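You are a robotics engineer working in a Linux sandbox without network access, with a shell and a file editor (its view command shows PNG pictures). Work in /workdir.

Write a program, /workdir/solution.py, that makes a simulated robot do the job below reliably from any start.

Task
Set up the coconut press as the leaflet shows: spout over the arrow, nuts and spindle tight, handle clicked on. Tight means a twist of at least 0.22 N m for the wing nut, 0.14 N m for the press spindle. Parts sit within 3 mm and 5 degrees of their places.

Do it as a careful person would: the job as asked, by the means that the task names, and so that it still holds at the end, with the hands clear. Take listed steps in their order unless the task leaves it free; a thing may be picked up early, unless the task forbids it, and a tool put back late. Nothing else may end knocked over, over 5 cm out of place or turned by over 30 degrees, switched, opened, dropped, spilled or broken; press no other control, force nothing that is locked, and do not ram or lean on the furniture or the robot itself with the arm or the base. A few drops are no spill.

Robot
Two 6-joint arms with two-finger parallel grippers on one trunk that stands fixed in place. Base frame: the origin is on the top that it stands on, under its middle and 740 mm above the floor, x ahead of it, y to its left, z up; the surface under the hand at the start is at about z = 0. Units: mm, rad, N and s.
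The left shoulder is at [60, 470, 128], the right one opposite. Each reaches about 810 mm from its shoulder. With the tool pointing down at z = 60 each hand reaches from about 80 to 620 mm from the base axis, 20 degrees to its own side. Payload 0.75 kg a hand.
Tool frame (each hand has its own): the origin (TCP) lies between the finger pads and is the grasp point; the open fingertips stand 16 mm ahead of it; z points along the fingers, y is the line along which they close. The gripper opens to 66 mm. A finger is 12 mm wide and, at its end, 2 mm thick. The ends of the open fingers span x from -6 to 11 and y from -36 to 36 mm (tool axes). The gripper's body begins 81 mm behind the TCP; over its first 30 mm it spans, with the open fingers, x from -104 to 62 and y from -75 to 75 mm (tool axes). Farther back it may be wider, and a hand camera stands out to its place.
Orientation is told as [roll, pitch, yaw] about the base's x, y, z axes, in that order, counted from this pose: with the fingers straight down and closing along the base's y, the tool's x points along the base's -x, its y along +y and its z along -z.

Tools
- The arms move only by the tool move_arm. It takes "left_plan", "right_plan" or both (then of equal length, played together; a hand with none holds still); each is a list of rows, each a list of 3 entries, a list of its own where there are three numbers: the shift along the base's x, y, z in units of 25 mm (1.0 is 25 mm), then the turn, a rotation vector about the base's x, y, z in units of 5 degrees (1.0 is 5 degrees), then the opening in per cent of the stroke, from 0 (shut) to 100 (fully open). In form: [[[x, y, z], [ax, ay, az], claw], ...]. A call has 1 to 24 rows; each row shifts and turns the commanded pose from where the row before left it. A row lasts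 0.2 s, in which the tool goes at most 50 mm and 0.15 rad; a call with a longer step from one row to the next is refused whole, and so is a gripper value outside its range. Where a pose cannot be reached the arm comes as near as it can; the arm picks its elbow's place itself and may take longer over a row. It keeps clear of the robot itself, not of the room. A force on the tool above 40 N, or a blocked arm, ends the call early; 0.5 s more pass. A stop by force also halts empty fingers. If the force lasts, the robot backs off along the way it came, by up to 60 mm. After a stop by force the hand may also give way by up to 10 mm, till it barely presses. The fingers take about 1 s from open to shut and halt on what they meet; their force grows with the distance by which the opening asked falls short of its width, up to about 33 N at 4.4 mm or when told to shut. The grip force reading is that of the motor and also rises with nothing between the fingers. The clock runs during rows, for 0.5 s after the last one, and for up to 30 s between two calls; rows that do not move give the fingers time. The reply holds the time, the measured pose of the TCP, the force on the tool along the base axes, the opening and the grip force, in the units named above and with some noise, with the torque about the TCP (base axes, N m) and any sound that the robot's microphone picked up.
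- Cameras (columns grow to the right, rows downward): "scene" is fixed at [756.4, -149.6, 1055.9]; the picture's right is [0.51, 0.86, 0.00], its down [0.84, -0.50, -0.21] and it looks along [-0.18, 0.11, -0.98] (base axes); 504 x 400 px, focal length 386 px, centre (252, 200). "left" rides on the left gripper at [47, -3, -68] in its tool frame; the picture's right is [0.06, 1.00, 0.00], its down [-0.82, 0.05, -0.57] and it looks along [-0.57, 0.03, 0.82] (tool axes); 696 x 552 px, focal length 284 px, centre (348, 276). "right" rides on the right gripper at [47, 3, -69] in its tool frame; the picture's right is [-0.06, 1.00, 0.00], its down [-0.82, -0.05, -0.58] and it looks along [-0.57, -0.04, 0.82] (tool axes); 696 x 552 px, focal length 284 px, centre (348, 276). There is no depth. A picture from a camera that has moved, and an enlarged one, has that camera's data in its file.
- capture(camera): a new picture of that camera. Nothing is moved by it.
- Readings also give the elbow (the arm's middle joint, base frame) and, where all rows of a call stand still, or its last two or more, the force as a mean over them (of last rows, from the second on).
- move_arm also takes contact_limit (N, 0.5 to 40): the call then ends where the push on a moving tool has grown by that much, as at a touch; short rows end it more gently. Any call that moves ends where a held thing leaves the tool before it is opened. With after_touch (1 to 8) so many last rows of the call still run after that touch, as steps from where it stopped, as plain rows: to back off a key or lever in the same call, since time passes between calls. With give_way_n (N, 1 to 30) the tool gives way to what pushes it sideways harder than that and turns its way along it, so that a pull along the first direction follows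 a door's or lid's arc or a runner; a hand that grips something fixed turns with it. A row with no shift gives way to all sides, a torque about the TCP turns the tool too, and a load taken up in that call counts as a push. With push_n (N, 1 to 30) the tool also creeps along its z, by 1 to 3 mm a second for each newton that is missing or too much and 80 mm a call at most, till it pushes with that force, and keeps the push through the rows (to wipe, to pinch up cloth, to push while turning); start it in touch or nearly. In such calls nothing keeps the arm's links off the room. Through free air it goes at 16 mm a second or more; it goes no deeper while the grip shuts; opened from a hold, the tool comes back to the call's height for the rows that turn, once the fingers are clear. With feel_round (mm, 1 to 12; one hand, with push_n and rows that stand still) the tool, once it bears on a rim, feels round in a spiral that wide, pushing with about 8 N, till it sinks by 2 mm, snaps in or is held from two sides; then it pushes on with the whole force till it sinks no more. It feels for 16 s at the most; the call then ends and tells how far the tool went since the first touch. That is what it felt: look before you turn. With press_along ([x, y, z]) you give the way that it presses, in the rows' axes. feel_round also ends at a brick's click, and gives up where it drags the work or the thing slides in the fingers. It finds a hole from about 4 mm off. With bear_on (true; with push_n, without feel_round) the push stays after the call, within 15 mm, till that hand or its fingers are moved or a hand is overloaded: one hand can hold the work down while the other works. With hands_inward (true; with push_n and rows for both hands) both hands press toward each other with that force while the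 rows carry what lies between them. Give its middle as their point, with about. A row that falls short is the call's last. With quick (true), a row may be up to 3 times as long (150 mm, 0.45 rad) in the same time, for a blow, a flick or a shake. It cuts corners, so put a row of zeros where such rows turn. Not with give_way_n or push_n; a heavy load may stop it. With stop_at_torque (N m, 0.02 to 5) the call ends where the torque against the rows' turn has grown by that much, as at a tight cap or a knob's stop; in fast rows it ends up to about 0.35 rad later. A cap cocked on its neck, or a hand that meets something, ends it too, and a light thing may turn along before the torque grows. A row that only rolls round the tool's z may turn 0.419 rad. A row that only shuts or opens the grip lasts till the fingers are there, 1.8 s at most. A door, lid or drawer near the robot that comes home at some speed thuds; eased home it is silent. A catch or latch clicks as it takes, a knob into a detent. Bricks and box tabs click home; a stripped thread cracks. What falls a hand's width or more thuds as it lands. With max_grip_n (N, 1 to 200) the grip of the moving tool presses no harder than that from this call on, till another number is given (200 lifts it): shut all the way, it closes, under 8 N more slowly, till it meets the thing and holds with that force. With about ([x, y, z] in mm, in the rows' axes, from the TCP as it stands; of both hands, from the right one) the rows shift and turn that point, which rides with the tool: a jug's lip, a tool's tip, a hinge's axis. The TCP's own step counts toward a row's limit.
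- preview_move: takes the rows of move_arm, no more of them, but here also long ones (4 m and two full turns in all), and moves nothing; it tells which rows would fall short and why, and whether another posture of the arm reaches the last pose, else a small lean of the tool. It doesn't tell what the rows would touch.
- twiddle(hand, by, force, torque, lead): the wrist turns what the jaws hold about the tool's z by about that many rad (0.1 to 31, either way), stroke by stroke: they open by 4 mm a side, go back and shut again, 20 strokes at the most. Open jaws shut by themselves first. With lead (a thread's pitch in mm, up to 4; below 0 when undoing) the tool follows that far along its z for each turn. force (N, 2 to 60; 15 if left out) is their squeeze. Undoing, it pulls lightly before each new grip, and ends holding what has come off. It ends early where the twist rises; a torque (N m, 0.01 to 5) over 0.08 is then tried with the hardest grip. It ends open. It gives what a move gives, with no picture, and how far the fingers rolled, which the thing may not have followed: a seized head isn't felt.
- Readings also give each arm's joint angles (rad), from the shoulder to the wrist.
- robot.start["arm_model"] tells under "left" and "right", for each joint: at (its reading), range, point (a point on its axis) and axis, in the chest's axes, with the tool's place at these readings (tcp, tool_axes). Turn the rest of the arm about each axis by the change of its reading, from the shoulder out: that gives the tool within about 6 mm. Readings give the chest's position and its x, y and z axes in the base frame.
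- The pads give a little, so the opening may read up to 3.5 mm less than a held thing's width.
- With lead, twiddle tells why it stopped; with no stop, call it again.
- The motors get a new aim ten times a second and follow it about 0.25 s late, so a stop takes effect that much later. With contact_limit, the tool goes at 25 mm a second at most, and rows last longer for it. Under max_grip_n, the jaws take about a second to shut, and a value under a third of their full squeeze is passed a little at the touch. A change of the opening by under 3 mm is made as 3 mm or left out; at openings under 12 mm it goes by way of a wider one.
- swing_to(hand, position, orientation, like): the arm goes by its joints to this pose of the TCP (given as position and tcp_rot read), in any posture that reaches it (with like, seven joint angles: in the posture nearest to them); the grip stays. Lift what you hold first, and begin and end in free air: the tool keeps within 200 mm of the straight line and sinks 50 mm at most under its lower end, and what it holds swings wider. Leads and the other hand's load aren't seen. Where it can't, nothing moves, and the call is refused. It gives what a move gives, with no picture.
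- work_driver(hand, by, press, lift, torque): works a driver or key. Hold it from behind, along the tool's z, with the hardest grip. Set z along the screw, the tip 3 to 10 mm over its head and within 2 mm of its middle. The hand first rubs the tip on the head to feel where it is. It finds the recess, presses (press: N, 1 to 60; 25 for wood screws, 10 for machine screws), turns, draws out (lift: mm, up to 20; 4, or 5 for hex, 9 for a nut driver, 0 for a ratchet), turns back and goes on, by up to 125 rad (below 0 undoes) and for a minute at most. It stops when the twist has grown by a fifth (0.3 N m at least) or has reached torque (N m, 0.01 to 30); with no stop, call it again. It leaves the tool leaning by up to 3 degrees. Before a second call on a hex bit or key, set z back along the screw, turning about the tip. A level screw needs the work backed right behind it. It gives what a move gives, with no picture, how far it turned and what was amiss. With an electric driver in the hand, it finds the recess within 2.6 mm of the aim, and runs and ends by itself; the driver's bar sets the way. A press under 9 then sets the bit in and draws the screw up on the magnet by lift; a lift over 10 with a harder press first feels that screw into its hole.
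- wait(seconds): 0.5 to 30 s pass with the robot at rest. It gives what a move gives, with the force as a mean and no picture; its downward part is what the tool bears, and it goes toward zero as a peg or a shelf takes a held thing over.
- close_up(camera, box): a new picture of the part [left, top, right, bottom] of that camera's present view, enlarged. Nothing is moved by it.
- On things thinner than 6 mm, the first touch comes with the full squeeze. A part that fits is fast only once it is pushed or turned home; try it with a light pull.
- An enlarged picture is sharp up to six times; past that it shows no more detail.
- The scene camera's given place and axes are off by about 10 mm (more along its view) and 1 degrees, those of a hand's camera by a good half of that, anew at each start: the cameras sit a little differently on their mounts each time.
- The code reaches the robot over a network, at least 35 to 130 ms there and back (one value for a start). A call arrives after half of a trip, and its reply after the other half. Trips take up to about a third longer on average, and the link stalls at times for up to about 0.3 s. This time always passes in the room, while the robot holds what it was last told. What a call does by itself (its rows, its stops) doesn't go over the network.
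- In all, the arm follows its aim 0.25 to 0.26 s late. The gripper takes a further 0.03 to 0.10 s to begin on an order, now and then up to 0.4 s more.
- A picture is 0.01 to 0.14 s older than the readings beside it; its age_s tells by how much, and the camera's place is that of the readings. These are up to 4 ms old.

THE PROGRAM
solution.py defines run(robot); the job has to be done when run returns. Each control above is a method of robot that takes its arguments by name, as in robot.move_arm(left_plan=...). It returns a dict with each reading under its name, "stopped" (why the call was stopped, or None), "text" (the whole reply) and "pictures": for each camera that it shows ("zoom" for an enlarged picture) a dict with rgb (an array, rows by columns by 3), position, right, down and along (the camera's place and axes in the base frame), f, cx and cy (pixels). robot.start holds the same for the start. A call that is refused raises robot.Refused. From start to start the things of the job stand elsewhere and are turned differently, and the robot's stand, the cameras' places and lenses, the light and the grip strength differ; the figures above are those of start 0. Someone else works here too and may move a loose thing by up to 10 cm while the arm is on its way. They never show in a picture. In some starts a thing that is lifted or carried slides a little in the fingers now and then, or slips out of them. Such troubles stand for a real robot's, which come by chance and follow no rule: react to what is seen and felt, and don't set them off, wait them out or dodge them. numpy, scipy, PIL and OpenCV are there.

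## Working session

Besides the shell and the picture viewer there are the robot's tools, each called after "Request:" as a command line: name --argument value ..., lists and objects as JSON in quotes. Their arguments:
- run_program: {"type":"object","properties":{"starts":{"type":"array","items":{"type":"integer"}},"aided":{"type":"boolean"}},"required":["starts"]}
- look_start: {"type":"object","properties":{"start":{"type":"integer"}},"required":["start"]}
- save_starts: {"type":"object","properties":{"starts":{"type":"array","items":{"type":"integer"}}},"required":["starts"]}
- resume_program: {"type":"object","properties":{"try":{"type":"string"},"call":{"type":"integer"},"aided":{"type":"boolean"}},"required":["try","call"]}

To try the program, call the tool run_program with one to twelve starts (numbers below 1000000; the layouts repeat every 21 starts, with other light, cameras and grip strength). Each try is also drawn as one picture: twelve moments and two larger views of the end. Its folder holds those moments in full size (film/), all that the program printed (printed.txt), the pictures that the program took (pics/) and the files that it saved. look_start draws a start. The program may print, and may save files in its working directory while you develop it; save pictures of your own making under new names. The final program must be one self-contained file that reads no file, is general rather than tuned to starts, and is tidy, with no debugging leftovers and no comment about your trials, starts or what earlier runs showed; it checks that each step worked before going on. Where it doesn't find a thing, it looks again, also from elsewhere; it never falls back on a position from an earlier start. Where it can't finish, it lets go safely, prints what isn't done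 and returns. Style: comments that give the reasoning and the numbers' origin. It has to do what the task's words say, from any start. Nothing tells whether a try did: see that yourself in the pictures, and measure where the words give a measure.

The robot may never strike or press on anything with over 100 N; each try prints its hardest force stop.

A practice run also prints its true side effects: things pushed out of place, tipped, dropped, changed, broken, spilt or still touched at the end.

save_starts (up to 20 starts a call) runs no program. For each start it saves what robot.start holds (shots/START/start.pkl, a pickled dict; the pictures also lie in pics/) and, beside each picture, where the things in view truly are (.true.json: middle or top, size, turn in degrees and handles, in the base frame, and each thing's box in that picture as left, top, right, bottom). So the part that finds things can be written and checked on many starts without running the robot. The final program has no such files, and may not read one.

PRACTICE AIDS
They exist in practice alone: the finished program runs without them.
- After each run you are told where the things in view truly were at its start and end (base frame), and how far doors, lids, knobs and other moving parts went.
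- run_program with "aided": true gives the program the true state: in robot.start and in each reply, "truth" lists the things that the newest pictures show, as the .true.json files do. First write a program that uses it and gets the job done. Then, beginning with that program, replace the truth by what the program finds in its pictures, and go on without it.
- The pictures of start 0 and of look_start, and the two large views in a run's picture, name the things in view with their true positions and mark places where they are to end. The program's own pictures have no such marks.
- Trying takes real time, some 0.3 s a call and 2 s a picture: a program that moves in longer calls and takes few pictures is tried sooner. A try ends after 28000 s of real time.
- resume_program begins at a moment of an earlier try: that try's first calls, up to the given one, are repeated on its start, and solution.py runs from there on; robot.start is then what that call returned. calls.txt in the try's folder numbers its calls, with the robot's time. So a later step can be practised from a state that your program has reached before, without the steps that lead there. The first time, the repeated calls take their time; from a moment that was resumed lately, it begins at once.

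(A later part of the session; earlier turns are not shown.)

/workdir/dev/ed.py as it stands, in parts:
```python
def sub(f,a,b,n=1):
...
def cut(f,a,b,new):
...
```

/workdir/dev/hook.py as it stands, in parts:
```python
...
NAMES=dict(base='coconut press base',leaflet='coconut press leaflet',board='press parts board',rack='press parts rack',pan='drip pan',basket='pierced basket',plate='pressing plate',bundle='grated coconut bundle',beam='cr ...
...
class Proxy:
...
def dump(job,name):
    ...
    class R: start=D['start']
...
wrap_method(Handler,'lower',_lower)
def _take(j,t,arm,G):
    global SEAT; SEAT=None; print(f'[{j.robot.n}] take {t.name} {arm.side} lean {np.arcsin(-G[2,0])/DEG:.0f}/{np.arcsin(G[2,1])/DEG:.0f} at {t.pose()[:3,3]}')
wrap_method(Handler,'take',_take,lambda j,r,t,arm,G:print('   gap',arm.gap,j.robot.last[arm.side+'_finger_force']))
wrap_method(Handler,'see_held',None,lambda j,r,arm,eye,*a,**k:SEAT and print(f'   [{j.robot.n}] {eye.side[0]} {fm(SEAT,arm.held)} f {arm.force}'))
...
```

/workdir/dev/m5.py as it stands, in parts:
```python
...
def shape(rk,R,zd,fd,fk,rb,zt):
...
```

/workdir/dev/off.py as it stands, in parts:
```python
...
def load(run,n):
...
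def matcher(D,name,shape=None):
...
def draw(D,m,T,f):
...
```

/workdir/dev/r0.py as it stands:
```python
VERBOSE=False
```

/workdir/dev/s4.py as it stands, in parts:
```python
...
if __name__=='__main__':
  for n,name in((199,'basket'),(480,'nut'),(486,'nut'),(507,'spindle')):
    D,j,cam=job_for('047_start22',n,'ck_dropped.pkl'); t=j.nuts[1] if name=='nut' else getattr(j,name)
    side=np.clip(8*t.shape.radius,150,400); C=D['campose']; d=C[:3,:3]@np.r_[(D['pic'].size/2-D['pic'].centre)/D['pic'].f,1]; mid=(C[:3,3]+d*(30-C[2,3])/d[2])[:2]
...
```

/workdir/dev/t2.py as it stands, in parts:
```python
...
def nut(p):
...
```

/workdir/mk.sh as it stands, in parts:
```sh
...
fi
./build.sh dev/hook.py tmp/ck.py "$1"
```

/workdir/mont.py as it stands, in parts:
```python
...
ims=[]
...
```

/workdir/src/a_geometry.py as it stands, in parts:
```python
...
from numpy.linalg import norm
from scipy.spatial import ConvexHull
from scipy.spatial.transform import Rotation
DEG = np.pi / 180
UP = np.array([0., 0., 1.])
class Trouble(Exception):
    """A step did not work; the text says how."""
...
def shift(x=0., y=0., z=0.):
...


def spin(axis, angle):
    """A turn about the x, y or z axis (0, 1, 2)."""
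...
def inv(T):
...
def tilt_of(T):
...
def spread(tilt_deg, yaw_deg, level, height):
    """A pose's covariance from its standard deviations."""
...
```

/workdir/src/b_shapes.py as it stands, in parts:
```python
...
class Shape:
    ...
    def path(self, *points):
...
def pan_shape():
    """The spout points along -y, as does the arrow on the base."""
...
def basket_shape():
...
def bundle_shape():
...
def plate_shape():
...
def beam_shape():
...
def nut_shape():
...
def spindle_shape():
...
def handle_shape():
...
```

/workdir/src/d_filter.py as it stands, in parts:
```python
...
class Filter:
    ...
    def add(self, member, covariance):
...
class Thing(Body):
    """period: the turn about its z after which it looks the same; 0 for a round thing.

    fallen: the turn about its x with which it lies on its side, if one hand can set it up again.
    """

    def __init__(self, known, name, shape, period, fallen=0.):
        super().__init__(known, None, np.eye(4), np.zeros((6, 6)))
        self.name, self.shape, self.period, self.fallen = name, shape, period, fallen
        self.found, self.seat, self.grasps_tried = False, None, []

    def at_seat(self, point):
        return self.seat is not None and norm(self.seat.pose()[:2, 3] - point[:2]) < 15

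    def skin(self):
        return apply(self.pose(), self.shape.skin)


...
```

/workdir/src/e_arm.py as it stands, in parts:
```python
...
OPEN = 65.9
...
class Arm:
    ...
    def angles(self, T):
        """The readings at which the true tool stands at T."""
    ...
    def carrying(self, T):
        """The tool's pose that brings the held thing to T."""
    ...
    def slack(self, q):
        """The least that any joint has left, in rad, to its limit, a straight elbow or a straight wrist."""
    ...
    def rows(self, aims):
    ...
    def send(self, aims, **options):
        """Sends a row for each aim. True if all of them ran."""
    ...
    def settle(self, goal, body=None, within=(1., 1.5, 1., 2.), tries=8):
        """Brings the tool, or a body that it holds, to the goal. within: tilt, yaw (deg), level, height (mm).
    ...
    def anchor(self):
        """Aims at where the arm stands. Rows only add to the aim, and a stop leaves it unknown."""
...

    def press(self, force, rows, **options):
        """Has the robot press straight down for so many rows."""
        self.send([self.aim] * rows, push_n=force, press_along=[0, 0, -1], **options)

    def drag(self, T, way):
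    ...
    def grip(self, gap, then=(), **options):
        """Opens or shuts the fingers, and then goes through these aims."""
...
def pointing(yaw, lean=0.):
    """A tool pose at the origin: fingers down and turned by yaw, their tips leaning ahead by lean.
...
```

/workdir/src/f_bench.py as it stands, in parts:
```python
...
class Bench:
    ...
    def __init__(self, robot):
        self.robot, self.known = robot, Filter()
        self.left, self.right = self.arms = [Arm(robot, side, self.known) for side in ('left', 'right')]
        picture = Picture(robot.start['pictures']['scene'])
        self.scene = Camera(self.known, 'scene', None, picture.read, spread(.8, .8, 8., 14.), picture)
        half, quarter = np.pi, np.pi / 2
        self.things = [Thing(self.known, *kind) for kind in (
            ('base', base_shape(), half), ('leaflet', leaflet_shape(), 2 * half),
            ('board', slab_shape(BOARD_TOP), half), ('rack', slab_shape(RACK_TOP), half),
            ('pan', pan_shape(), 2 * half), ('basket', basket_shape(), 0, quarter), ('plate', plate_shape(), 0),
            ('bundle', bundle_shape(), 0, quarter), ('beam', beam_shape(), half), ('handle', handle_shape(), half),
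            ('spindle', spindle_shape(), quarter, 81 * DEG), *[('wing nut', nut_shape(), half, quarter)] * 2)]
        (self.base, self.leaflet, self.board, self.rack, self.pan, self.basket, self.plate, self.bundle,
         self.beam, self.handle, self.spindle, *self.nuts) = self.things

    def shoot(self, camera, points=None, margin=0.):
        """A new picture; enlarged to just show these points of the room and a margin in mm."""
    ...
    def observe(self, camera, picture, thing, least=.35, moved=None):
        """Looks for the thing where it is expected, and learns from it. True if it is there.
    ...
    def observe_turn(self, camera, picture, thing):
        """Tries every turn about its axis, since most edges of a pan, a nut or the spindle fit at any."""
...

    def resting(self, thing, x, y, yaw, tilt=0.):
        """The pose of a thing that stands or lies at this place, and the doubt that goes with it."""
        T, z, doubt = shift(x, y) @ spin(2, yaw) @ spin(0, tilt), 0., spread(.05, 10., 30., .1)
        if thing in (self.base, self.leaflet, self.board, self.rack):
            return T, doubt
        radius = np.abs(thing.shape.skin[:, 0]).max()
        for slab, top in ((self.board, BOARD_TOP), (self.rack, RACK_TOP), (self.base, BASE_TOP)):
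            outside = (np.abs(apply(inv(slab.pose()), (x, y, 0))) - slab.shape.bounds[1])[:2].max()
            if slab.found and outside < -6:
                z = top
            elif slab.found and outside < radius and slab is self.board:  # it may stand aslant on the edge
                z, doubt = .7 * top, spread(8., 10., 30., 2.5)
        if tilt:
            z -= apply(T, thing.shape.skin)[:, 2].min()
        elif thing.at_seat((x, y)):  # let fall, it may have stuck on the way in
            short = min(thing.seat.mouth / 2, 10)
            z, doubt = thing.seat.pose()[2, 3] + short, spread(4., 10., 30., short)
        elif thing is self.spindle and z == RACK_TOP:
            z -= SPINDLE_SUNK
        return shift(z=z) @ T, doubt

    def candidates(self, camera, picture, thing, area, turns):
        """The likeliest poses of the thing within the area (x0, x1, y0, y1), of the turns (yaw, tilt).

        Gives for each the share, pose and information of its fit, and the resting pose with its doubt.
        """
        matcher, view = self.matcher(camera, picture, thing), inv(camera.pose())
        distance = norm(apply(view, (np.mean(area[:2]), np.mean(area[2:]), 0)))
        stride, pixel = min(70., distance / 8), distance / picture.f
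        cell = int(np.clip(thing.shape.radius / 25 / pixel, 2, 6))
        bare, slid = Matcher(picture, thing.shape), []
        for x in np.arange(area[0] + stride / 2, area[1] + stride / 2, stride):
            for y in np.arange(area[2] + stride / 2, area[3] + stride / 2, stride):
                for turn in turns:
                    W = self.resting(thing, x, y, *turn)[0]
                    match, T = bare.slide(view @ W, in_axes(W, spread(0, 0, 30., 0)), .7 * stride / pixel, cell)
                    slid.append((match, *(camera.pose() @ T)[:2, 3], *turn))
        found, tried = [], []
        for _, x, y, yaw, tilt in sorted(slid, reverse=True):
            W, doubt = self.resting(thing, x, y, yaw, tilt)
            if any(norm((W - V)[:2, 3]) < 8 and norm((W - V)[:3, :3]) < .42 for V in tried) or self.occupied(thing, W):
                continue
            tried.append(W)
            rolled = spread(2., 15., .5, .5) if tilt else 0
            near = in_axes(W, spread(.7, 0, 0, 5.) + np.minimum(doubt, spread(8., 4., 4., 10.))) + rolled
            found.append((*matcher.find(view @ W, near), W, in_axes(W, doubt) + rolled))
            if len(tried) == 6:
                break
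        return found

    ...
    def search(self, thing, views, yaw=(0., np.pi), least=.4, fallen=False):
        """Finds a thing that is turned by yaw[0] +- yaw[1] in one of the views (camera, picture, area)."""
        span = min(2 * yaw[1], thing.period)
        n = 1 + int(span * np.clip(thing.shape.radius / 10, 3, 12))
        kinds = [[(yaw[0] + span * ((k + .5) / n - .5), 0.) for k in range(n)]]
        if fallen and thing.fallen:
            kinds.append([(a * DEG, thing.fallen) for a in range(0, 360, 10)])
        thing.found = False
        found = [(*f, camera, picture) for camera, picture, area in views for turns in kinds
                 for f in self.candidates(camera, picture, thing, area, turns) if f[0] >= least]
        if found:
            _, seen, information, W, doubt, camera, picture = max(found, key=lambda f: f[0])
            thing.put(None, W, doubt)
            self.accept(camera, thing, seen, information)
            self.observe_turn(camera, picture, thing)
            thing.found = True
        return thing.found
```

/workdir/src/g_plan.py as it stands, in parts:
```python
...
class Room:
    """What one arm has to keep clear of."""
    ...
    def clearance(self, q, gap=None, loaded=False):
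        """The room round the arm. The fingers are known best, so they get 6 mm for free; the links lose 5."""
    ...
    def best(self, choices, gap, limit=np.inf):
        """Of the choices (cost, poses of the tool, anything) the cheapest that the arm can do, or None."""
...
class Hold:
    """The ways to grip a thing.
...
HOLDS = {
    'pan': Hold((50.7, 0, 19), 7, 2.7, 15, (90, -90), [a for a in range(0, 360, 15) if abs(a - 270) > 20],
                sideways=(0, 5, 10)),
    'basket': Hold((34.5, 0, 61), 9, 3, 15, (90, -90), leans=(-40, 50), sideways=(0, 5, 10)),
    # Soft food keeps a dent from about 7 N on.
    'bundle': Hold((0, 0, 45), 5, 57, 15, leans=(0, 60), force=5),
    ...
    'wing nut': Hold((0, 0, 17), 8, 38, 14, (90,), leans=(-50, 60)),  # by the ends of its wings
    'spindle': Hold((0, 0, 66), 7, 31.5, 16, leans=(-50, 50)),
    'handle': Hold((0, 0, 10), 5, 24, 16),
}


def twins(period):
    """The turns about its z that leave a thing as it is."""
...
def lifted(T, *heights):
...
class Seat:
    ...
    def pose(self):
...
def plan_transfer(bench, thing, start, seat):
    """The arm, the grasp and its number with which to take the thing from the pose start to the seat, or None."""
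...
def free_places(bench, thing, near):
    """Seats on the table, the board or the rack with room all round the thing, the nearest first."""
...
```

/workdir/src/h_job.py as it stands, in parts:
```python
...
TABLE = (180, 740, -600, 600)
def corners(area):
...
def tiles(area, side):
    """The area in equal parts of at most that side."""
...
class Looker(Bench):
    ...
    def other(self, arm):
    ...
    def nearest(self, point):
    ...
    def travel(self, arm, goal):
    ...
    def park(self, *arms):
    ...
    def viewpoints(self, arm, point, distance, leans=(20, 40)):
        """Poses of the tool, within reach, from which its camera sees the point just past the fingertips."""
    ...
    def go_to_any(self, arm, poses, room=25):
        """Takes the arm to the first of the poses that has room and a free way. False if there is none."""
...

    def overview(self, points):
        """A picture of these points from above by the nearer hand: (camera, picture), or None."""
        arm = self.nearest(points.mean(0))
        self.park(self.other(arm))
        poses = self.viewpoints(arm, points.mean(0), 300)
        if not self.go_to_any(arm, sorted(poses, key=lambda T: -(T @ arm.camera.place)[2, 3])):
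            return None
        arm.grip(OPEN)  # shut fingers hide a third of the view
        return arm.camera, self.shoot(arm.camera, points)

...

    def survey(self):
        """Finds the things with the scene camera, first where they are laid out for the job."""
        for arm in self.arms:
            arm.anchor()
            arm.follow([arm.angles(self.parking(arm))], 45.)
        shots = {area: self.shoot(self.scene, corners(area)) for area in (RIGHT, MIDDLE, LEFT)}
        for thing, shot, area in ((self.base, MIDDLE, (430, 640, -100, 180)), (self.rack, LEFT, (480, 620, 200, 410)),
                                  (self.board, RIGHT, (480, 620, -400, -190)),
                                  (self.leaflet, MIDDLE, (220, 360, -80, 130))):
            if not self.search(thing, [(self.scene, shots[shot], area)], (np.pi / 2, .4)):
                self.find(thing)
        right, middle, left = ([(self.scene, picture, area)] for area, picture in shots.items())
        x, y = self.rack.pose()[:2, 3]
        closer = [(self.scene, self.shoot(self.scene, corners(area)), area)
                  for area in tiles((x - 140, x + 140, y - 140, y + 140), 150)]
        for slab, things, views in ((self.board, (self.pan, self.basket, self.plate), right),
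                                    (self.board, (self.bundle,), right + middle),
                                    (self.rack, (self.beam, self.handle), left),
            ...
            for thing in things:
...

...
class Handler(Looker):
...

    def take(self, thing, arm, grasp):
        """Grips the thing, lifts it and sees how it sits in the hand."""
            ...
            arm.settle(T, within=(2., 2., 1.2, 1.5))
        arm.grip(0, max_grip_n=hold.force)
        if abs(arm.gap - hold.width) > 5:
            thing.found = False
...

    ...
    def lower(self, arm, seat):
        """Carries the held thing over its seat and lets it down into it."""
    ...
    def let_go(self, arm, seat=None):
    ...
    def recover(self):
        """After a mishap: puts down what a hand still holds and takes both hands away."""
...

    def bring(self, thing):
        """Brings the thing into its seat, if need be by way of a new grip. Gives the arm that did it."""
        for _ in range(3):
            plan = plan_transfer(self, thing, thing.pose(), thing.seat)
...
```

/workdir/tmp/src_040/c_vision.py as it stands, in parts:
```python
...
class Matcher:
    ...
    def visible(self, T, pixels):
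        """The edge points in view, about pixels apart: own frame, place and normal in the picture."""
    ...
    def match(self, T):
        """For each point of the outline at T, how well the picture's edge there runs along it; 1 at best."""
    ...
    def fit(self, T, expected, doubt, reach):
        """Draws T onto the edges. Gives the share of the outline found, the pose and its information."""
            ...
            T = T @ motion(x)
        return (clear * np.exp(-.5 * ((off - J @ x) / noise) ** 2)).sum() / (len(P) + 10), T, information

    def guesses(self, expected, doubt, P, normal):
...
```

```bash
cd /workdir; cat > tmp/e.py <<'E'
import sys; sys.path.insert(0,'dev')
from ed import *
sub('src/d_filter.py',"""    fallen: the turn about its x with which it lies on its side, if one hand can set it up again.
""","""    falls: the ways to lie from which one hand can set it up again, as turns (deg) about its x and its z.
""")
sub('src/d_filter.py',"period, fallen=0.):","period, *falls):")
sub('src/d_filter.py',"self.period, self.fallen = name, shape, period, fallen","self.period, self.falls = name, shape, period, falls")
cut('src/f_bench.py',"            ('pan', pan_shape()","        (self.base, self.leaflet, self.board, self.rack, self.pan","""            ('pan', pan_shape(), 2 * half), ('basket', basket_shape(), 0, (90, 0)), ('plate', plate_shape(), 0),
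            ('bundle', bundle_shape(), 0, (90, 0)), ('beam', beam_shape(), half), ('handle', handle_shape(), half),
            ('spindle', spindle_shape(), half / 2, (80, 0), (80, 45)),
            *[('wing nut', nut_shape(), half, (90, -18), (90, 18), (122, 0))] * 2)]
""")
sub('src/f_bench.py',"half, quarter = np.pi, np.pi / 2","half = np.pi")
sub('src/f_bench.py',"x, y, yaw, tilt=0.):","x, y, yaw, tilt=0., roll=0.):")
sub('src/f_bench.py',"@ spin(0, tilt), 0.,","@ spin(0, tilt) @ spin(2, roll), 0.,")
sub('src/f_bench.py',"of the turns (yaw, tilt).","of the turns (yaw, tilt, roll).")
sub('src/f_bench.py',"""        for _, x, y, yaw, tilt in sorted(slid, reverse=True):
            W, doubt = self.resting(thing, x, y, yaw, tilt)""","""        for _, x, y, yaw, tilt, roll in sorted(slid, reverse=True):
            W, doubt = self.resting(thing, x, y, yaw, tilt, roll)""")
cut('src/f_bench.py',"        kinds = [[(yaw[0]","        thing.found = False\n        found =","""        kinds = [[(yaw[0] + span * ((k + .5) / n - .5), 0., 0.) for k in range(n)]]
        if fallen:
            kinds += [[np.multiply((a, *fall), DEG) for a in range(0, 360, 10)] for fall in thing.falls]
""")
sub('src/f_bench.py',"""            _, seen, information, W, doubt, camera, picture = max(found, key=lambda f: f[0])
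""","""            # Standing counts for more: the shadow of a thing that stands looks like one that lies.
            _, seen, information, W, doubt, camera, picture = max(found, key=lambda f: f[0] + .12 * f[3][2, 2])
""")
cut('src/h_job.py',"    def overview(self","    def survey(self",'''    def overview(self, points, distance=300., margin=0.):
        """A picture of these points from above by the nearer hand: (camera, picture), or None."""
        arm = self.nearest(points.mean(0))
        self.park(self.other(arm))
        poses = self.viewpoints(arm, points.mean(0), distance)
        if not self.go_to_any(arm, sorted(poses, key=lambda T: -(T @ arm.camera.place)[2, 3])):
            return None
        arm.grip(OPEN)  # shut fingers hide a third of the view
        return arm.camera, self.shoot(arm.camera, points, margin)

    def spot(self, thing, camera, picture, area):
        """Whether the thing is in the area. A shadow or a corner may mimic it, but hardly from a second side."""
        if self.search(thing, [(camera, picture, area)], least=.42, fallen=True):
            view = self.overview(thing.skin(), 200 + thing.shape.radius, 25)
            thing.found = not view or self.observe(*view, thing, .5, spread(5., 10., 3., 3.))
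            if view and thing.found:
                self.observe_turn(*view, thing)
        return thing.found

    def find(self, thing):
        """Looks for a thing round its last place, then all over the table; from afar, then with the hands."""
        last = thing.pose()
        side = np.clip(8 * thing.shape.radius, 150, 400)  # so that it is at least 60 pixels wide
        areas = [tuple(np.add.outer(last[:2, 3], (-side / 2, side / 2)).flat)]
        areas += sorted(tiles(TABLE, side), key=lambda area: norm(corners(area).mean(0) - last[:3, 3]))
        for some in (areas[:len(areas) // 4 + 1], areas[len(areas) // 4 + 1:]):
            for area in some:
                self.park(*self.arms)
                if self.spot(thing, self.scene, self.shoot(self.scene, corners(area)), area):
                    return
            for area in some:
                view = self.overview(corners(area))
                if view and self.spot(thing, *view, area):
                    return
        thing.parent, thing.place = None, last
        raise Trouble(f'the {thing.name} was not found')

''')
sub('src/g_plan.py',"31.5, 16, leans=(-50, 50)),","31.5, 16, round_by=(0, 30, 60), leans=(-50, 60)),  # its collar has 12 lobes")
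E
python tmp/e.py; cat > dev/r17.py <<'E'
def truth_of(j,t):
    j.robot.capture(camera='scene')
    return [(x['centre'],x['yaw'],x['tilt']) for x in j.robot.truth if x['name']==NAMES[t.name]]
def script(j):
    for a in j.arms: a.anchor()
    j.basket.place=shift(385,-335,30); j.nuts[1].place=shift(577,255,60)
    for t in (j.basket,j.nuts[1],j.spindle):
        j.find(t)
    dump(j,'found')
    t=j.spindle; place=next(free_places(j,t,None)); plan=plan_transfer(j,t,t.pose(),place); print('direct',plan_transfer(j,t,t.pose(),t.seat) is not None,'rack',plan is not None)
    if plan:
        j.take(t,*plan[:2]); j.lower(plan[0],place); j.let_go(plan[0],place); print(truth_of(j,t))
E
./mk.sh dev/r17.py runs/047_start22/ck_dropped.pkl
```

```text
resume at call 507
2232 solution.py
```

Request:
resume_program --try "047_start22" --call 507 --aided true

```text
start 22: the program ran to its end; ended at 854 s after 67 calls; force stops 0; side effects: none; picture: runs/048_start22/film.png
truly, at the start (base frame, mm): coconut press base middle [530.0, 59.0, 80.0], turned 88.0 degrees; drip pan middle [599.0, -180.0, 23.0], turned 90.0 degrees; pierced basket middle [399.0, -335.0, 45.0], turned -38.0 degrees; grated coconut bundle middle [646.0, -292.0, 38.0], turned 78.0 degrees; pressing plate middle [527.0, -306.0, 28.0], turned 15.0 degrees; cross beam middle [656.0, 329.0, 41.0], turned 92.0 degrees; wing nut middle [578.0, 262.0, 40.0], turned 92.0 degrees; wing nut middle [576.0, 336.0, 40.0], turned 92.0 degrees; press spindle middle [493.0, 404.0, 49.0], turned 92.0 degrees; red press handle middle [477.0, 293.0, 37.0], turned 92.0 degrees; coconut press leaflet middle [178.0, 41.0, 133.0], turned 88.0 degrees; press parts board middle [530.0, -235.0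, 5.0], turned 90.0 degrees; press parts rack middle [555.0, 346.0, 15.0], turned 92.0 degrees
truly, at the end (base frame, mm): coconut press base middle [349.0, 27.0, 80.0], turned 88.0 degrees; drip pan middle [596.0, -180.0, 23.0], turned 97.0 degrees; pierced basket middle [380.0, -349.0, 42.0], turned -48.0 degrees; grated coconut bundle middle [615.0, -318.0, 38.0], turned 69.0 degrees; pressing plate middle [520.0, -305.0, 28.0], turned 13.0 degrees; cross beam middle [637.0, 339.0, 41.0], turned 93.0 degrees; wing nut middle [574.0, 258.0, 40.0], turned 92.0 degrees; wing nut middle [560.0, 334.0, 40.0], turned 94.0 degrees; press spindle middle [493.0, 404.0, 49.0], turned 147.0 degrees; red press handle middle [459.0, 299.0, 37.0], turned 103.0 degrees; press parts rack middle [555.0, 346.0, 15.0], turned 92.0 degrees; press parts board middle [530.0, -235.0, 5.0], turned 90.0 degrees
```

```bash
cd /workdir; grep -v '^\s*$' runs/048_start22/printed.txt | cut -c1-170 | tail -50
```

```text
[509] find basket
   [515] right sees basket 0.63 n377 moved [-11.8  -0.   -0.2] [-4.6 -3.  -6.1] err [ -99.9 -162.6   -3.3] yaw 0.0 tilt 83.8/12
   found [ 280.3 -476.8   34.9]  err [ -99.9 -162.6   -3.3] yaw 0.0 tilt 83.8/12
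[515] find wing nut
   found [575.4 256.6  29. ]  err [ 1.4 -1.4 -0. ] yaw -0.6 tilt 0.0/0
[523] find spindle
   [531] left sees spindle 0.66 n251 moved [-0.2 -0.  -1.3] [-1.  -0.8 -3.7] err [ 6.3 -1.3  0.9] yaw -41.2 tilt 78.2/78
   found [499.  410.7  33.9]  err [ 6.3 -1.3  0.9] yaw -41.2 tilt 78.2/78
== found done at call 531, sim 806s real 552s
direct True rack True
[531] take spindle left lean 40/0 at [499.  410.7  33.9]
   [535] left sees spindle 0.68 n212 moved [-0.4  0.  -0.1] [ 0.4  0.3 -2.3] err [6.4 0.9 1.1] yaw -41.4 tilt 77.9/78
   gap 31.0 32.9
   [546] l tilt 0.1 yaw 0.0 off 1.2 h 34.0 xy [-0.4  1.2] f [ 0.2 -0.5  0.5]
   [549] l tilt 0.3 yaw 0.0 off 1.0 h 29.3 xy [-1.  0.] f [-1.3 -0.5  0. ]
   [571] left sees spindle 0.59 n153 moved [ 2.  -1.  -0.1] [1.1 2.1 0.1] err [ 5.7 -0.7  0.8] yaw -0.3 tilt 2.0/2
   [571] left sees rack 0.00 n4 NO moved [0. 0. 0.] [0. 0. 0.] err [ 6.9 -1.9 -0.5] yaw -0.5 tilt 0.0/0
   [571] l tilt 2.0 yaw 0.0 off 0.7 h 0.8 xy [1.3 1. ] f [ 3.1 -0.7  0.5]
[([493.0, 404.0, 49.0], 147.0, 0)]
```

```bash
cd /workdir/dev; python - <<'E'
from off import *
D=load('048_start22',510); T=load('048_start22',515)['th']['basket']
draw(D,matcher(D,'basket'),inv(D['campose'])@T,'../tmp/a.png')
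E
cd ..; python mont.py tmp/m.png 3 1 tmp/a.png runs/048_start22/o0515.jpg runs/048_start22/o0535.jpg
```

```text
(no output)
```

View /workdir/tmp/m.png

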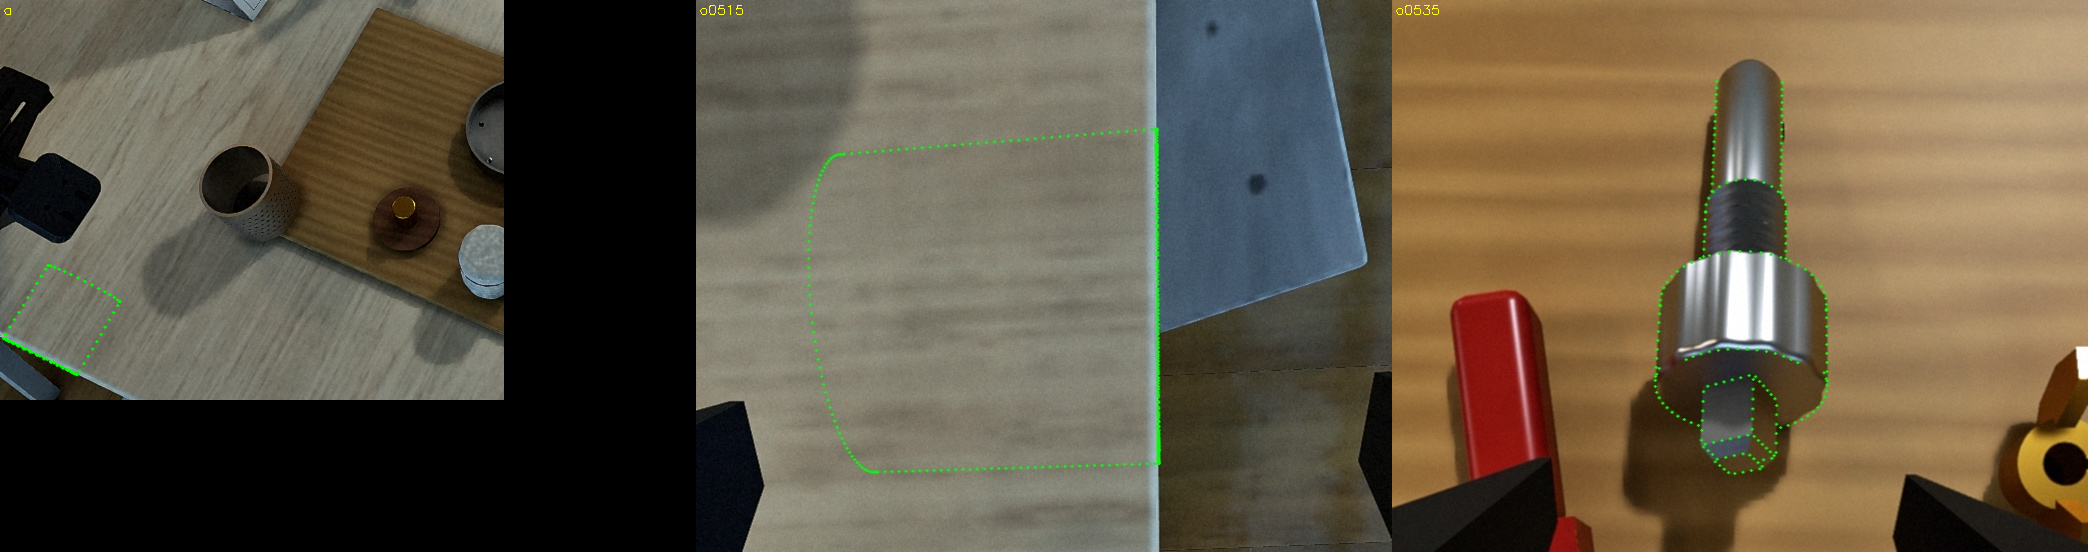

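```bash
cd /workdir; cat > tmp/e.py <<'E'
import sys; sys.path.insert(0,'dev')
from ed import *
sub('src/c_vision.py',"""        return (clear * np.exp(-.5 * ((off - J @ x) / noise) ** 2)).sum() / (len(P) + 10), T, information
""","""        # Points that crowd together, as on a ring seen edge-on, count as one.
        count = 1 / KDTree(uv).query_ball_point(uv, 2., return_length=True)
        return count @ (clear * np.exp(-.5 * ((off - J @ x) / noise) ** 2)) / (count.sum() + 9), T, information
""")
sub('src/a_geometry.py',"import ConvexHull","import ConvexHull, KDTree")
sub('src/f_bench.py',"# Standing counts for more: the shadow of a thing that stands looks like one that lies.","# Most things land on their feet, so a standing pose gets a bonus.")
E
python tmp/e.py; ./mk.sh dev/r0.py; cd dev; sed -i "s/for n,name in((199,'basket'),/for n,name in((510,'basket'),(199,'basket'),/; s/job_for('047_start22',n,'ck_dropped.pkl')/job_for('048_start22' if n==510 else '047_start22',n,'ck_dropped.pkl','047_start22')/" s4.py; OMP_NUM_THREADS=1 python s4.py; cat bench.py | head -40
```

```text
2222 solution.py
510 basket
      0.51 [ 380.1 -343.2   -0.5] tilt 10 n 152 170
      0.39 [ 575.8 -201.7    9.1] tilt 0 n 68 81
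      0.18 [ 472.9 -349.2   10. ] tilt 0 n 162 176
      0.41 [ 412.7 -358.6   44.2] tilt 104 n 121 124
      0.38 [ 411.8 -363.3   45.2] tilt 103 n 124 124
      0.37 [ 284.4 -479.9   36.3] tilt 91 n 172 174
True [ 382.6 -345.5    6.2] 2.3
199 basket
      0.61 [ 381.4 -341.2   -0. ] tilt 11 n 151 170
      0.60 [ 385.3 -343.9    5.4] tilt 12 n 169 171
      0.39 [ 575.9 -202.8    9.6] tilt 0 n 60 69
      0.35 [ 414.2 -358.7   45. ] tilt 100 n 122 124
      0.34 [ 284.2 -479.9   36.2] tilt 91 n 166 174
      0.31 [ 313.5 -480.1   36. ] tilt 92 n 176 176
True [ 383.6 -343.1    6. ] 2.3
480 nut
      0.26 [550.5 226.3  27.6] tilt 0 n 111 127
      0.22 [550.9 226.   30.9] tilt 0 n 130 130
      0.20 [556.8 244.1  29.3] tilt 0 n 130 130
      0.35 [557.5 248.3  37.7] tilt 90 n 127 129
      0.31 [571.9 234.2  37.7] tilt 90 n 110 118
      0.27 [554.5 301.1  37. ] tilt 90 n 84 100
      0.33 [711.1 223.7   8.9] tilt 90 n 52 110
      0.32 [569.1 227.7  38.9] tilt 90 n 120 120
      0.29 [565.  239.9  38.6] tilt 90 n 123 123
      0.67 [559.2 248.4  42.8] tilt 122 n 112 112
      0.41 [555.4 249.4  43.1] tilt 122 n 137 140
      0.39 [551.6 250.7  30.7] tilt 122 n 39 118
True [559.1 248.8  42.4] 4.7
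486 nut
      0.30 [297.2 188.7   0.8] tilt 0 n 35 134
      0.29 [297.6 188.   -0.6] tilt 0 n 51 131
      0.23 [300.2 188.4  -1.7] tilt 0 n 18 130
      0.43 [410.  213.7   9.2] tilt 90 n 61 127
      0.17 [461.1 362.8  38.6] tilt 90 n 68 97
      0.16 [448.4 276.1  37.7] tilt 90 n 114 121
      0.43 [408.4 216.6  10.1] tilt 90 n 53 123
      0.28 [418.4 210.8  10. ] tilt 90 n 23 109
      0.25 [431.9 199.8   7.7] tilt 90 n 64 114
      0.44 [417.3 210.7  13.2] tilt 122 n 41 105
      0.42 [421.2 206.1  14. ] tilt 122 n 52 117
      0.33 [405.3 227.2  13.7] tilt 122 n 46 114
   search wing nut False [576.7 254.8 103.9] 
False [576.7 254.8 103.9] 4.4
507 spindle
      0.25 [541.8 336.6   5. ] tilt 0 n 162 186
      0.24 [544.4 327.5   5.4] tilt 0 n 165 189
      0.12 [609.  345.7   4.5] tilt 0 n 161 185
      0.47 [489.2 407.7  33. ] tilt 79 n 188 188
      0.35 [483.3 399.3  34.7] tilt 80 n 190 190
      0.31 [496.9 416.5  34.1] tilt 80 n 182 182
      0.62 [489.1 409.9  30.5] tilt 79 n 179 184
      0.61 [489.6 406.5  34.3] tilt 79 n 188 188
      0.49 [487.  400.9  38.7] tilt 80 n 189 190
True [490.5 405.5  35.5] 4.3
import sys,time; sys.path.insert(0,'/workdir/dev')
from off import *
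import collections
def hunt(self, expected, doubt, N=600, keep=4, pen=.01):
    pic=self.picture; rng=np.random.default_rng(0); prior=np.linalg.inv(doubt+1e-10*np.eye(6))
    P, uv, normal = self.visible(expected, 8)
    J = self.rates(expected, P, normal)
    reach = np.sqrt(np.percentile(((J @ doubt) * J).sum(1), 90))
    pick=slice(None,None,1+len(P)//120); P,normal,J=P[pick],normal[pick],J[pick]
    want=np.c_[normal[:,0]**2-normal[:,1]**2,2*normal[:,0]*normal[:,1]].astype(np.float32)
    X=rng.multivariate_normal(np.zeros(6),doubt,4*N); X[0]=0
    for cell in [c for c in (12,8,8,5,5,3,3,2,2) if c<max(reach/1.5,3.5)]:
        R=Rotation.from_rotvec(X[:,:3]).as_matrix()
        C=apply(expected,P@R.transpose(0,2,1)+X[:,None,3:]); at=(pic.project(C)/cell).astype(np.float32)
        score=(cv2.remap(pic.directions(cell),at[...,0],at[...,1],cv2.INTER_LINEAR)*want).sum((1,2))/(len(P)+10)-pen*((X@prior)*X).sum(1)
        best=X[np.argsort(-score)[:N//15]]
        jit=np.linalg.inv(2*prior+J.T@J/len(P)/(.4*cell)**2)
        X=np.vstack([best,np.repeat(best,14,0)+rng.multivariate_normal(np.zeros(6),jit,14*len(best))])
    out=[]
    for x in best:
        if all(np.sqrt(np.mean((J@(x-y))**2))>3 for y in out): out.append(x)
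    return [expected@motion(x) for x in out[:keep]]
def find2(self,expected,doubt,old=False,**k):
    P, uv, normal = self.visible(expected, 8)
    if len(P) < 8: return 0., expected, np.zeros((6, 6))
    def worth(found):
        way = numbers(inv(expected) @ found[1])
        return found[0] - .015 * way @ np.linalg.solve(doubt + 1e-10 * np.eye(6), way)
    L=[self.fit(expected,expected,doubt,10)]+[self.fit(T,expected,doubt,7) for T in hunt(self,expected,doubt,**k)]
    if old: L.append(self.find(expected,doubt))
    return max(L,key=worth)
V={"cur":lambda m,e,d:m.find(e,d)}
if __name__=='__main__':
    B=pickle.load(open('/workdir/tmp/bench.pkl','rb')); part=int(sys.argv[1]); rng=np.random.default_rng(part)
    S=collections.defaultdict(list)
    for run,n,name,sh,F in B[part::4]:
        D=load(run,n); m=matcher(D,name)
        for lev,c in (('mid',spread(2.5,2.5,2,2)),('wide',spread(4,5,4,4))):
            ex=F@motion(rng.multivariate_normal(np.zeros(6),c))
            P,uv,nn=m.visible(F,8)
```

```bash
cd /workdir/dev; cat > s5.py <<'E'
from off import *
import collections,re,os,solution
S=collections.defaultdict(list)
class One:
    def __init__(s,uv): pass
    def query_ball_point(s,uv,*a,**k): return np.ones(len(uv))*10/9
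K=solution.KDTree
for run in('043_start25','043_start30','043_start34'):
    for f in sorted(os.listdir(f'../runs/{run}')):
        if not re.match(r'o\d+\.jpg',f): continue
        D=load(run,int(f[1:5]))
        for name,found,T,doubt in D['things']:
            if name in('leaflet','board','rack') or not found: continue
            m=matcher(D,name); E=inv(D['campose'])@T
            if len(m.visible(E,4)[0])<25: continue
            solution.KDTree=K; s,F,_=m.fit(E,E,3*doubt+spread(1,1,1,1),10)
            solution.KDTree=One; s0=m.fit(E,E,3*doubt+spread(1,1,1,1),10)[0]
            if s0>.45: S[name].append((s0,s))
for k,v in S.items(): v=np.array(v); print(k,len(v),v.mean(0).round(3).tolist(),np.percentile(v[:,1]-v[:,0],[1,10,90,99]).round(3).tolist())
E
OMP_NUM_THREADS=1 python s5.py
```

```text
base 256 [0.66, 0.666] [-0.042, -0.017, 0.024, 0.037]
wing nut 215 [0.688, 0.697] [-0.043, -0.006, 0.026, 0.044]
pan 223 [0.769, 0.776] [-0.074, -0.0, 0.019, 0.032]
basket 199 [0.726, 0.734] [-0.047, -0.009, 0.025, 0.111]
plate 101 [0.616, 0.615] [-0.043, -0.024, 0.016, 0.049]
bundle 36 [0.636, 0.633] [-0.036, -0.017, 0.007, 0.016]
beam 217 [0.805, 0.813] [-0.019, -0.001, 0.023, 0.047]
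handle 85 [0.728, 0.733] [-0.073, -0.013, 0.018, 0.048]
spindle 91 [0.585, 0.581] [-0.042, -0.025, 0.015, 0.038]
```

```bash
cd /workdir; cat > tmp/e.py <<'E'
import sys; sys.path.insert(0,'dev')
from ed import *
sub('src/e_arm.py','''    def press(self, force, rows, **options):
        """Has the robot press straight down for so many rows."""
        self.send([self.aim] * rows, push_n=force, press_along=[0, 0, -1], **options)
''','''    def press(self, force, rows, along=-UP, **options):
        """Has the robot press for so many rows."""
        self.send([self.aim] * rows, push_n=force, press_along=along.tolist(), **options)
''')
sub('src/g_plan.py',"""    'handle': Hold((0, 0, 10), 5, 24, 16),
}
""","""    'handle': Hold((0, 0, 10), 5, 24, 16),
}
# The wings of a fallen nut touch the table, so the fingers stop short of them and feel their way down.
FALLEN_NUT = Hold((0, 0, 15), -3, 38, 14, (90,), leans=(70, 140), sideways=(0, 8, 16))
""")
sub('src/h_job.py',"def take(self, thing, arm, grasp):","def take(self, thing, arm, grasp, touch=False):")
sub('src/h_job.py',"""        arm.grip(0, max_grip_n=hold.force)
""","""        if touch:
            arm.press(2, 10, along=arm.pose()[:3, 2])
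        arm.grip(0, max_grip_n=hold.force)
""")
sub('src/h_job.py','''    def bring(self, thing):
        """Brings the thing into its seat, if need be by way of a new grip. Gives the arm that did it."""
''','''    def tip_up(self, nut):
        """Puts a fallen nut down nearer to upright; from 45 degrees on it drops onto its foot.

        The hand leans by 55 degrees for that. Any more, and its camera would meet the table.
        """
        arm = self.nearest(nut.pose()[:3, 3])
        takes = [(cost, lifted(nut.pose() @ S @ G, 0, 20), S @ G)
                 for cost, G, _ in FALLEN_NUT.grasps for S in twins(nut.period)]
        take = Room(self, arm, alone=True).best(takes, FALLEN_NUT.opening)
        if not take:
            raise Trouble('the fallen wing nut is out of reach')
        self.take(nut, arm, take[1], touch=True)
        poses = [(number / 5, place.pose() @ shift(z=26) @ pointing(yaw * DEG, 55 * DEG))
                 for number, place in zip(range(8), free_places(self, nut, nut.pose()[:2, 3]))
                 for yaw in range(0, 360, 20)]
        put = Room(self, arm).best([(cost, lifted(T, 0, 25), T) for cost, T in poses], FALLEN_NUT.opening)
        if not put:
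            raise Trouble('there is no room to set the wing nut up')
        self.travel(arm, shift(z=25) @ put[1])
        arm.settle(shift(z=10) @ put[1], within=(1.5, 5., 5., 3.))
        arm.press(2, 12)
        self.let_go(arm)
        self.find(nut)

    def bring(self, thing):
        """Brings the thing into its seat, if need be by way of a new grip. Gives the arm that did it."""
        for _ in range(4):
            if thing in self.nuts and tilt_of(thing.pose()) > 45 * DEG:
                self.tip_up(thing)
''')
sub('dev/hook.py',"def _take(j,t,arm,G):","def _take(j,t,arm,G,**k):")
sub('dev/hook.py',"lambda j,r,t,arm,G:print","lambda j,r,t,arm,G,**k:print")
sub('dev/hook.py',"np.arcsin(-G[2,0])/DEG","np.arctan2(-G[2,0],-G[2,2])/DEG")
E
python tmp/e.py; cat > dev/r18.py <<'E'
def truth_of(j,t):
    j.robot.capture(camera='scene')
    return [(x['centre'],x['yaw'],x['tilt']) for x in j.robot.truth if x['name']==NAMES[t.name]]
def topple(j,t,rng,area,z,tilts,leans=(.6,1.1)):
    H=HOLDS[t.name]; arm=j.nearest(t.pose()[:3,3])
    b=Room(j,arm,alone=True).best([(0,lifted(t.pose()@S@G,0,20),S@G) for c,G,_ in H.grasps if leans[0]<abs(G[2,0])<leans[1] and abs(G[2,1])<.01 for S in twins(t.period)],H.opening)
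    j.take(t,arm,b[1]); R=Room(j,arm)
    for k in range(20000):
        T=shift(z=z)@j.resting(t,rng.uniform(*area[:2]),rng.uniform(*area[2:]),rng.uniform(0,6.3),rng.uniform(*tilts)*DEG,rng.uniform(-.3,.3)+np.pi*rng.integers(2) if t.period==np.pi else rng.uniform(0,6.3))[0]
        q=arm.angles(arm.carrying(T))
        if arm.slack(q)>.2 and R.clearance(q,loaded=True)>12: break
    else: raise Trouble('no pose')
    j.travel(arm,shift(z=20)@arm.carrying(T)); arm.settle(T,t); j.let_go(arm); j.park(arm); print('TOPPLED',truth_of(j,t))
def script(j):
    for a in j.arms: a.anchor()
    rng=np.random.default_rng(SEED)
    for n in range(6):
        t=j.nuts[n%2]
        try:
            if tilt_of(t.pose())<.7: topple(j,t,rng,(500,600,230,400),14,(75,105))
            j.find(t); dump(j,f'top{n}')
            for k in range(4):
                if tilt_of(t.pose())>.7: print('   roll',np.arcsin(t.pose()[2,0])/DEG); j.tip_up(t); print('TIPPED',truth_of(j,t))
        except Trouble as e:
            print('Mishap',e); j.recover()
SEED=1
E
./mk.sh dev/r18.py runs/043_start22/ck_0prep.pkl
```

```text
resume at call 86
2279 solution.py
```

Request:
resume_program --try "043_start22" --call 86 --aided true

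```text
start 22: the program ran to its end; ended at 188 s after 2 calls; force stops 0; side effects: none; picture: runs/049_start22/film.png
truly, at the start (base frame, mm): coconut press base middle [530.0, 59.0, 80.0], turned 88.0 degrees; drip pan middle [599.0, -180.0, 23.0], turned 90.0 degrees; pierced basket middle [399.0, -335.0, 45.0], turned -38.0 degrees; grated coconut bundle middle [646.0, -292.0, 38.0], turned 78.0 degrees; pressing plate middle [527.0, -306.0, 28.0], turned 15.0 degrees; cross beam middle [656.0, 329.0, 41.0], turned 92.0 degrees; wing nut middle [578.0, 262.0, 40.0], turned 92.0 degrees; wing nut middle [576.0, 336.0, 40.0], turned 92.0 degrees; press spindle middle [493.0, 404.0, 49.0], turned 92.0 degrees; red press handle middle [477.0, 293.0, 37.0], turned 92.0 degrees; coconut press leaflet middle [178.0, 41.0, 133.0], turned 88.0 degrees; press parts board middle [530.0, -235.0, 5.0], turned 90.0 degrees; press parts rack middle [555.0, 346.0, 15.0], turned 92.0 degrees
truly, at the end (base frame, mm): coconut press base middle [349.0, 27.0, 80.0], turned 88.0 degrees; drip pan middle [599.0, -180.0, 23.0], turned 90.0 degrees; pierced basket middle [399.0, -335.0, 45.0], turned -38.0 degrees; grated coconut bundle middle [646.0, -292.0, 38.0], turned 78.0 degrees; pressing plate middle [527.0, -306.0, 28.0], turned 15.0 degrees; cross beam middle [656.0, 329.0, 41.0], turned 92.0 degrees; wing nut middle [578.0, 262.0, 40.0], turned 92.0 degrees; wing nut middle [576.0, 336.0, 40.0], turned 92.0 degrees; press spindle middle [493.0, 404.0, 49.0], turned 92.0 degrees; red press handle middle [477.0, 293.0, 37.0], turned 92.0 degrees; press parts rack middle [555.0, 346.0, 15.0], turned 92.0 degrees; press parts board middle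 [530.0, -235.0, 5.0], turned 90.0 degrees
```

```bash
cd /workdir; grep -v '^\s*$' runs/049_start22/printed.txt | grep -v -E "pressed|search|\] find" | cut -c1-170 | tail -70
```

```text
Traceback (most recent call last):
  File "solution.py", line 2249, in run
    try: script(job)
         ~~~~~~^^^^^
  File "solution.py", line 2273, in script
    if tilt_of(t.pose())<.7: topple(j,t,rng,(500,600,230,400),14,(75,105))
                             ~~~~~~^^^^^^^^^^^^^^^^^^^^^^^^^^^^^^^^^^^^^^^
  File "solution.py", line 2260, in topple
    j.take(t,arm,b[1]); R=Room(j,arm)
                 ~^^^
TypeError: 'NoneType' object is not subscriptable
== fail done at call 88, sim 188s real 1s
```

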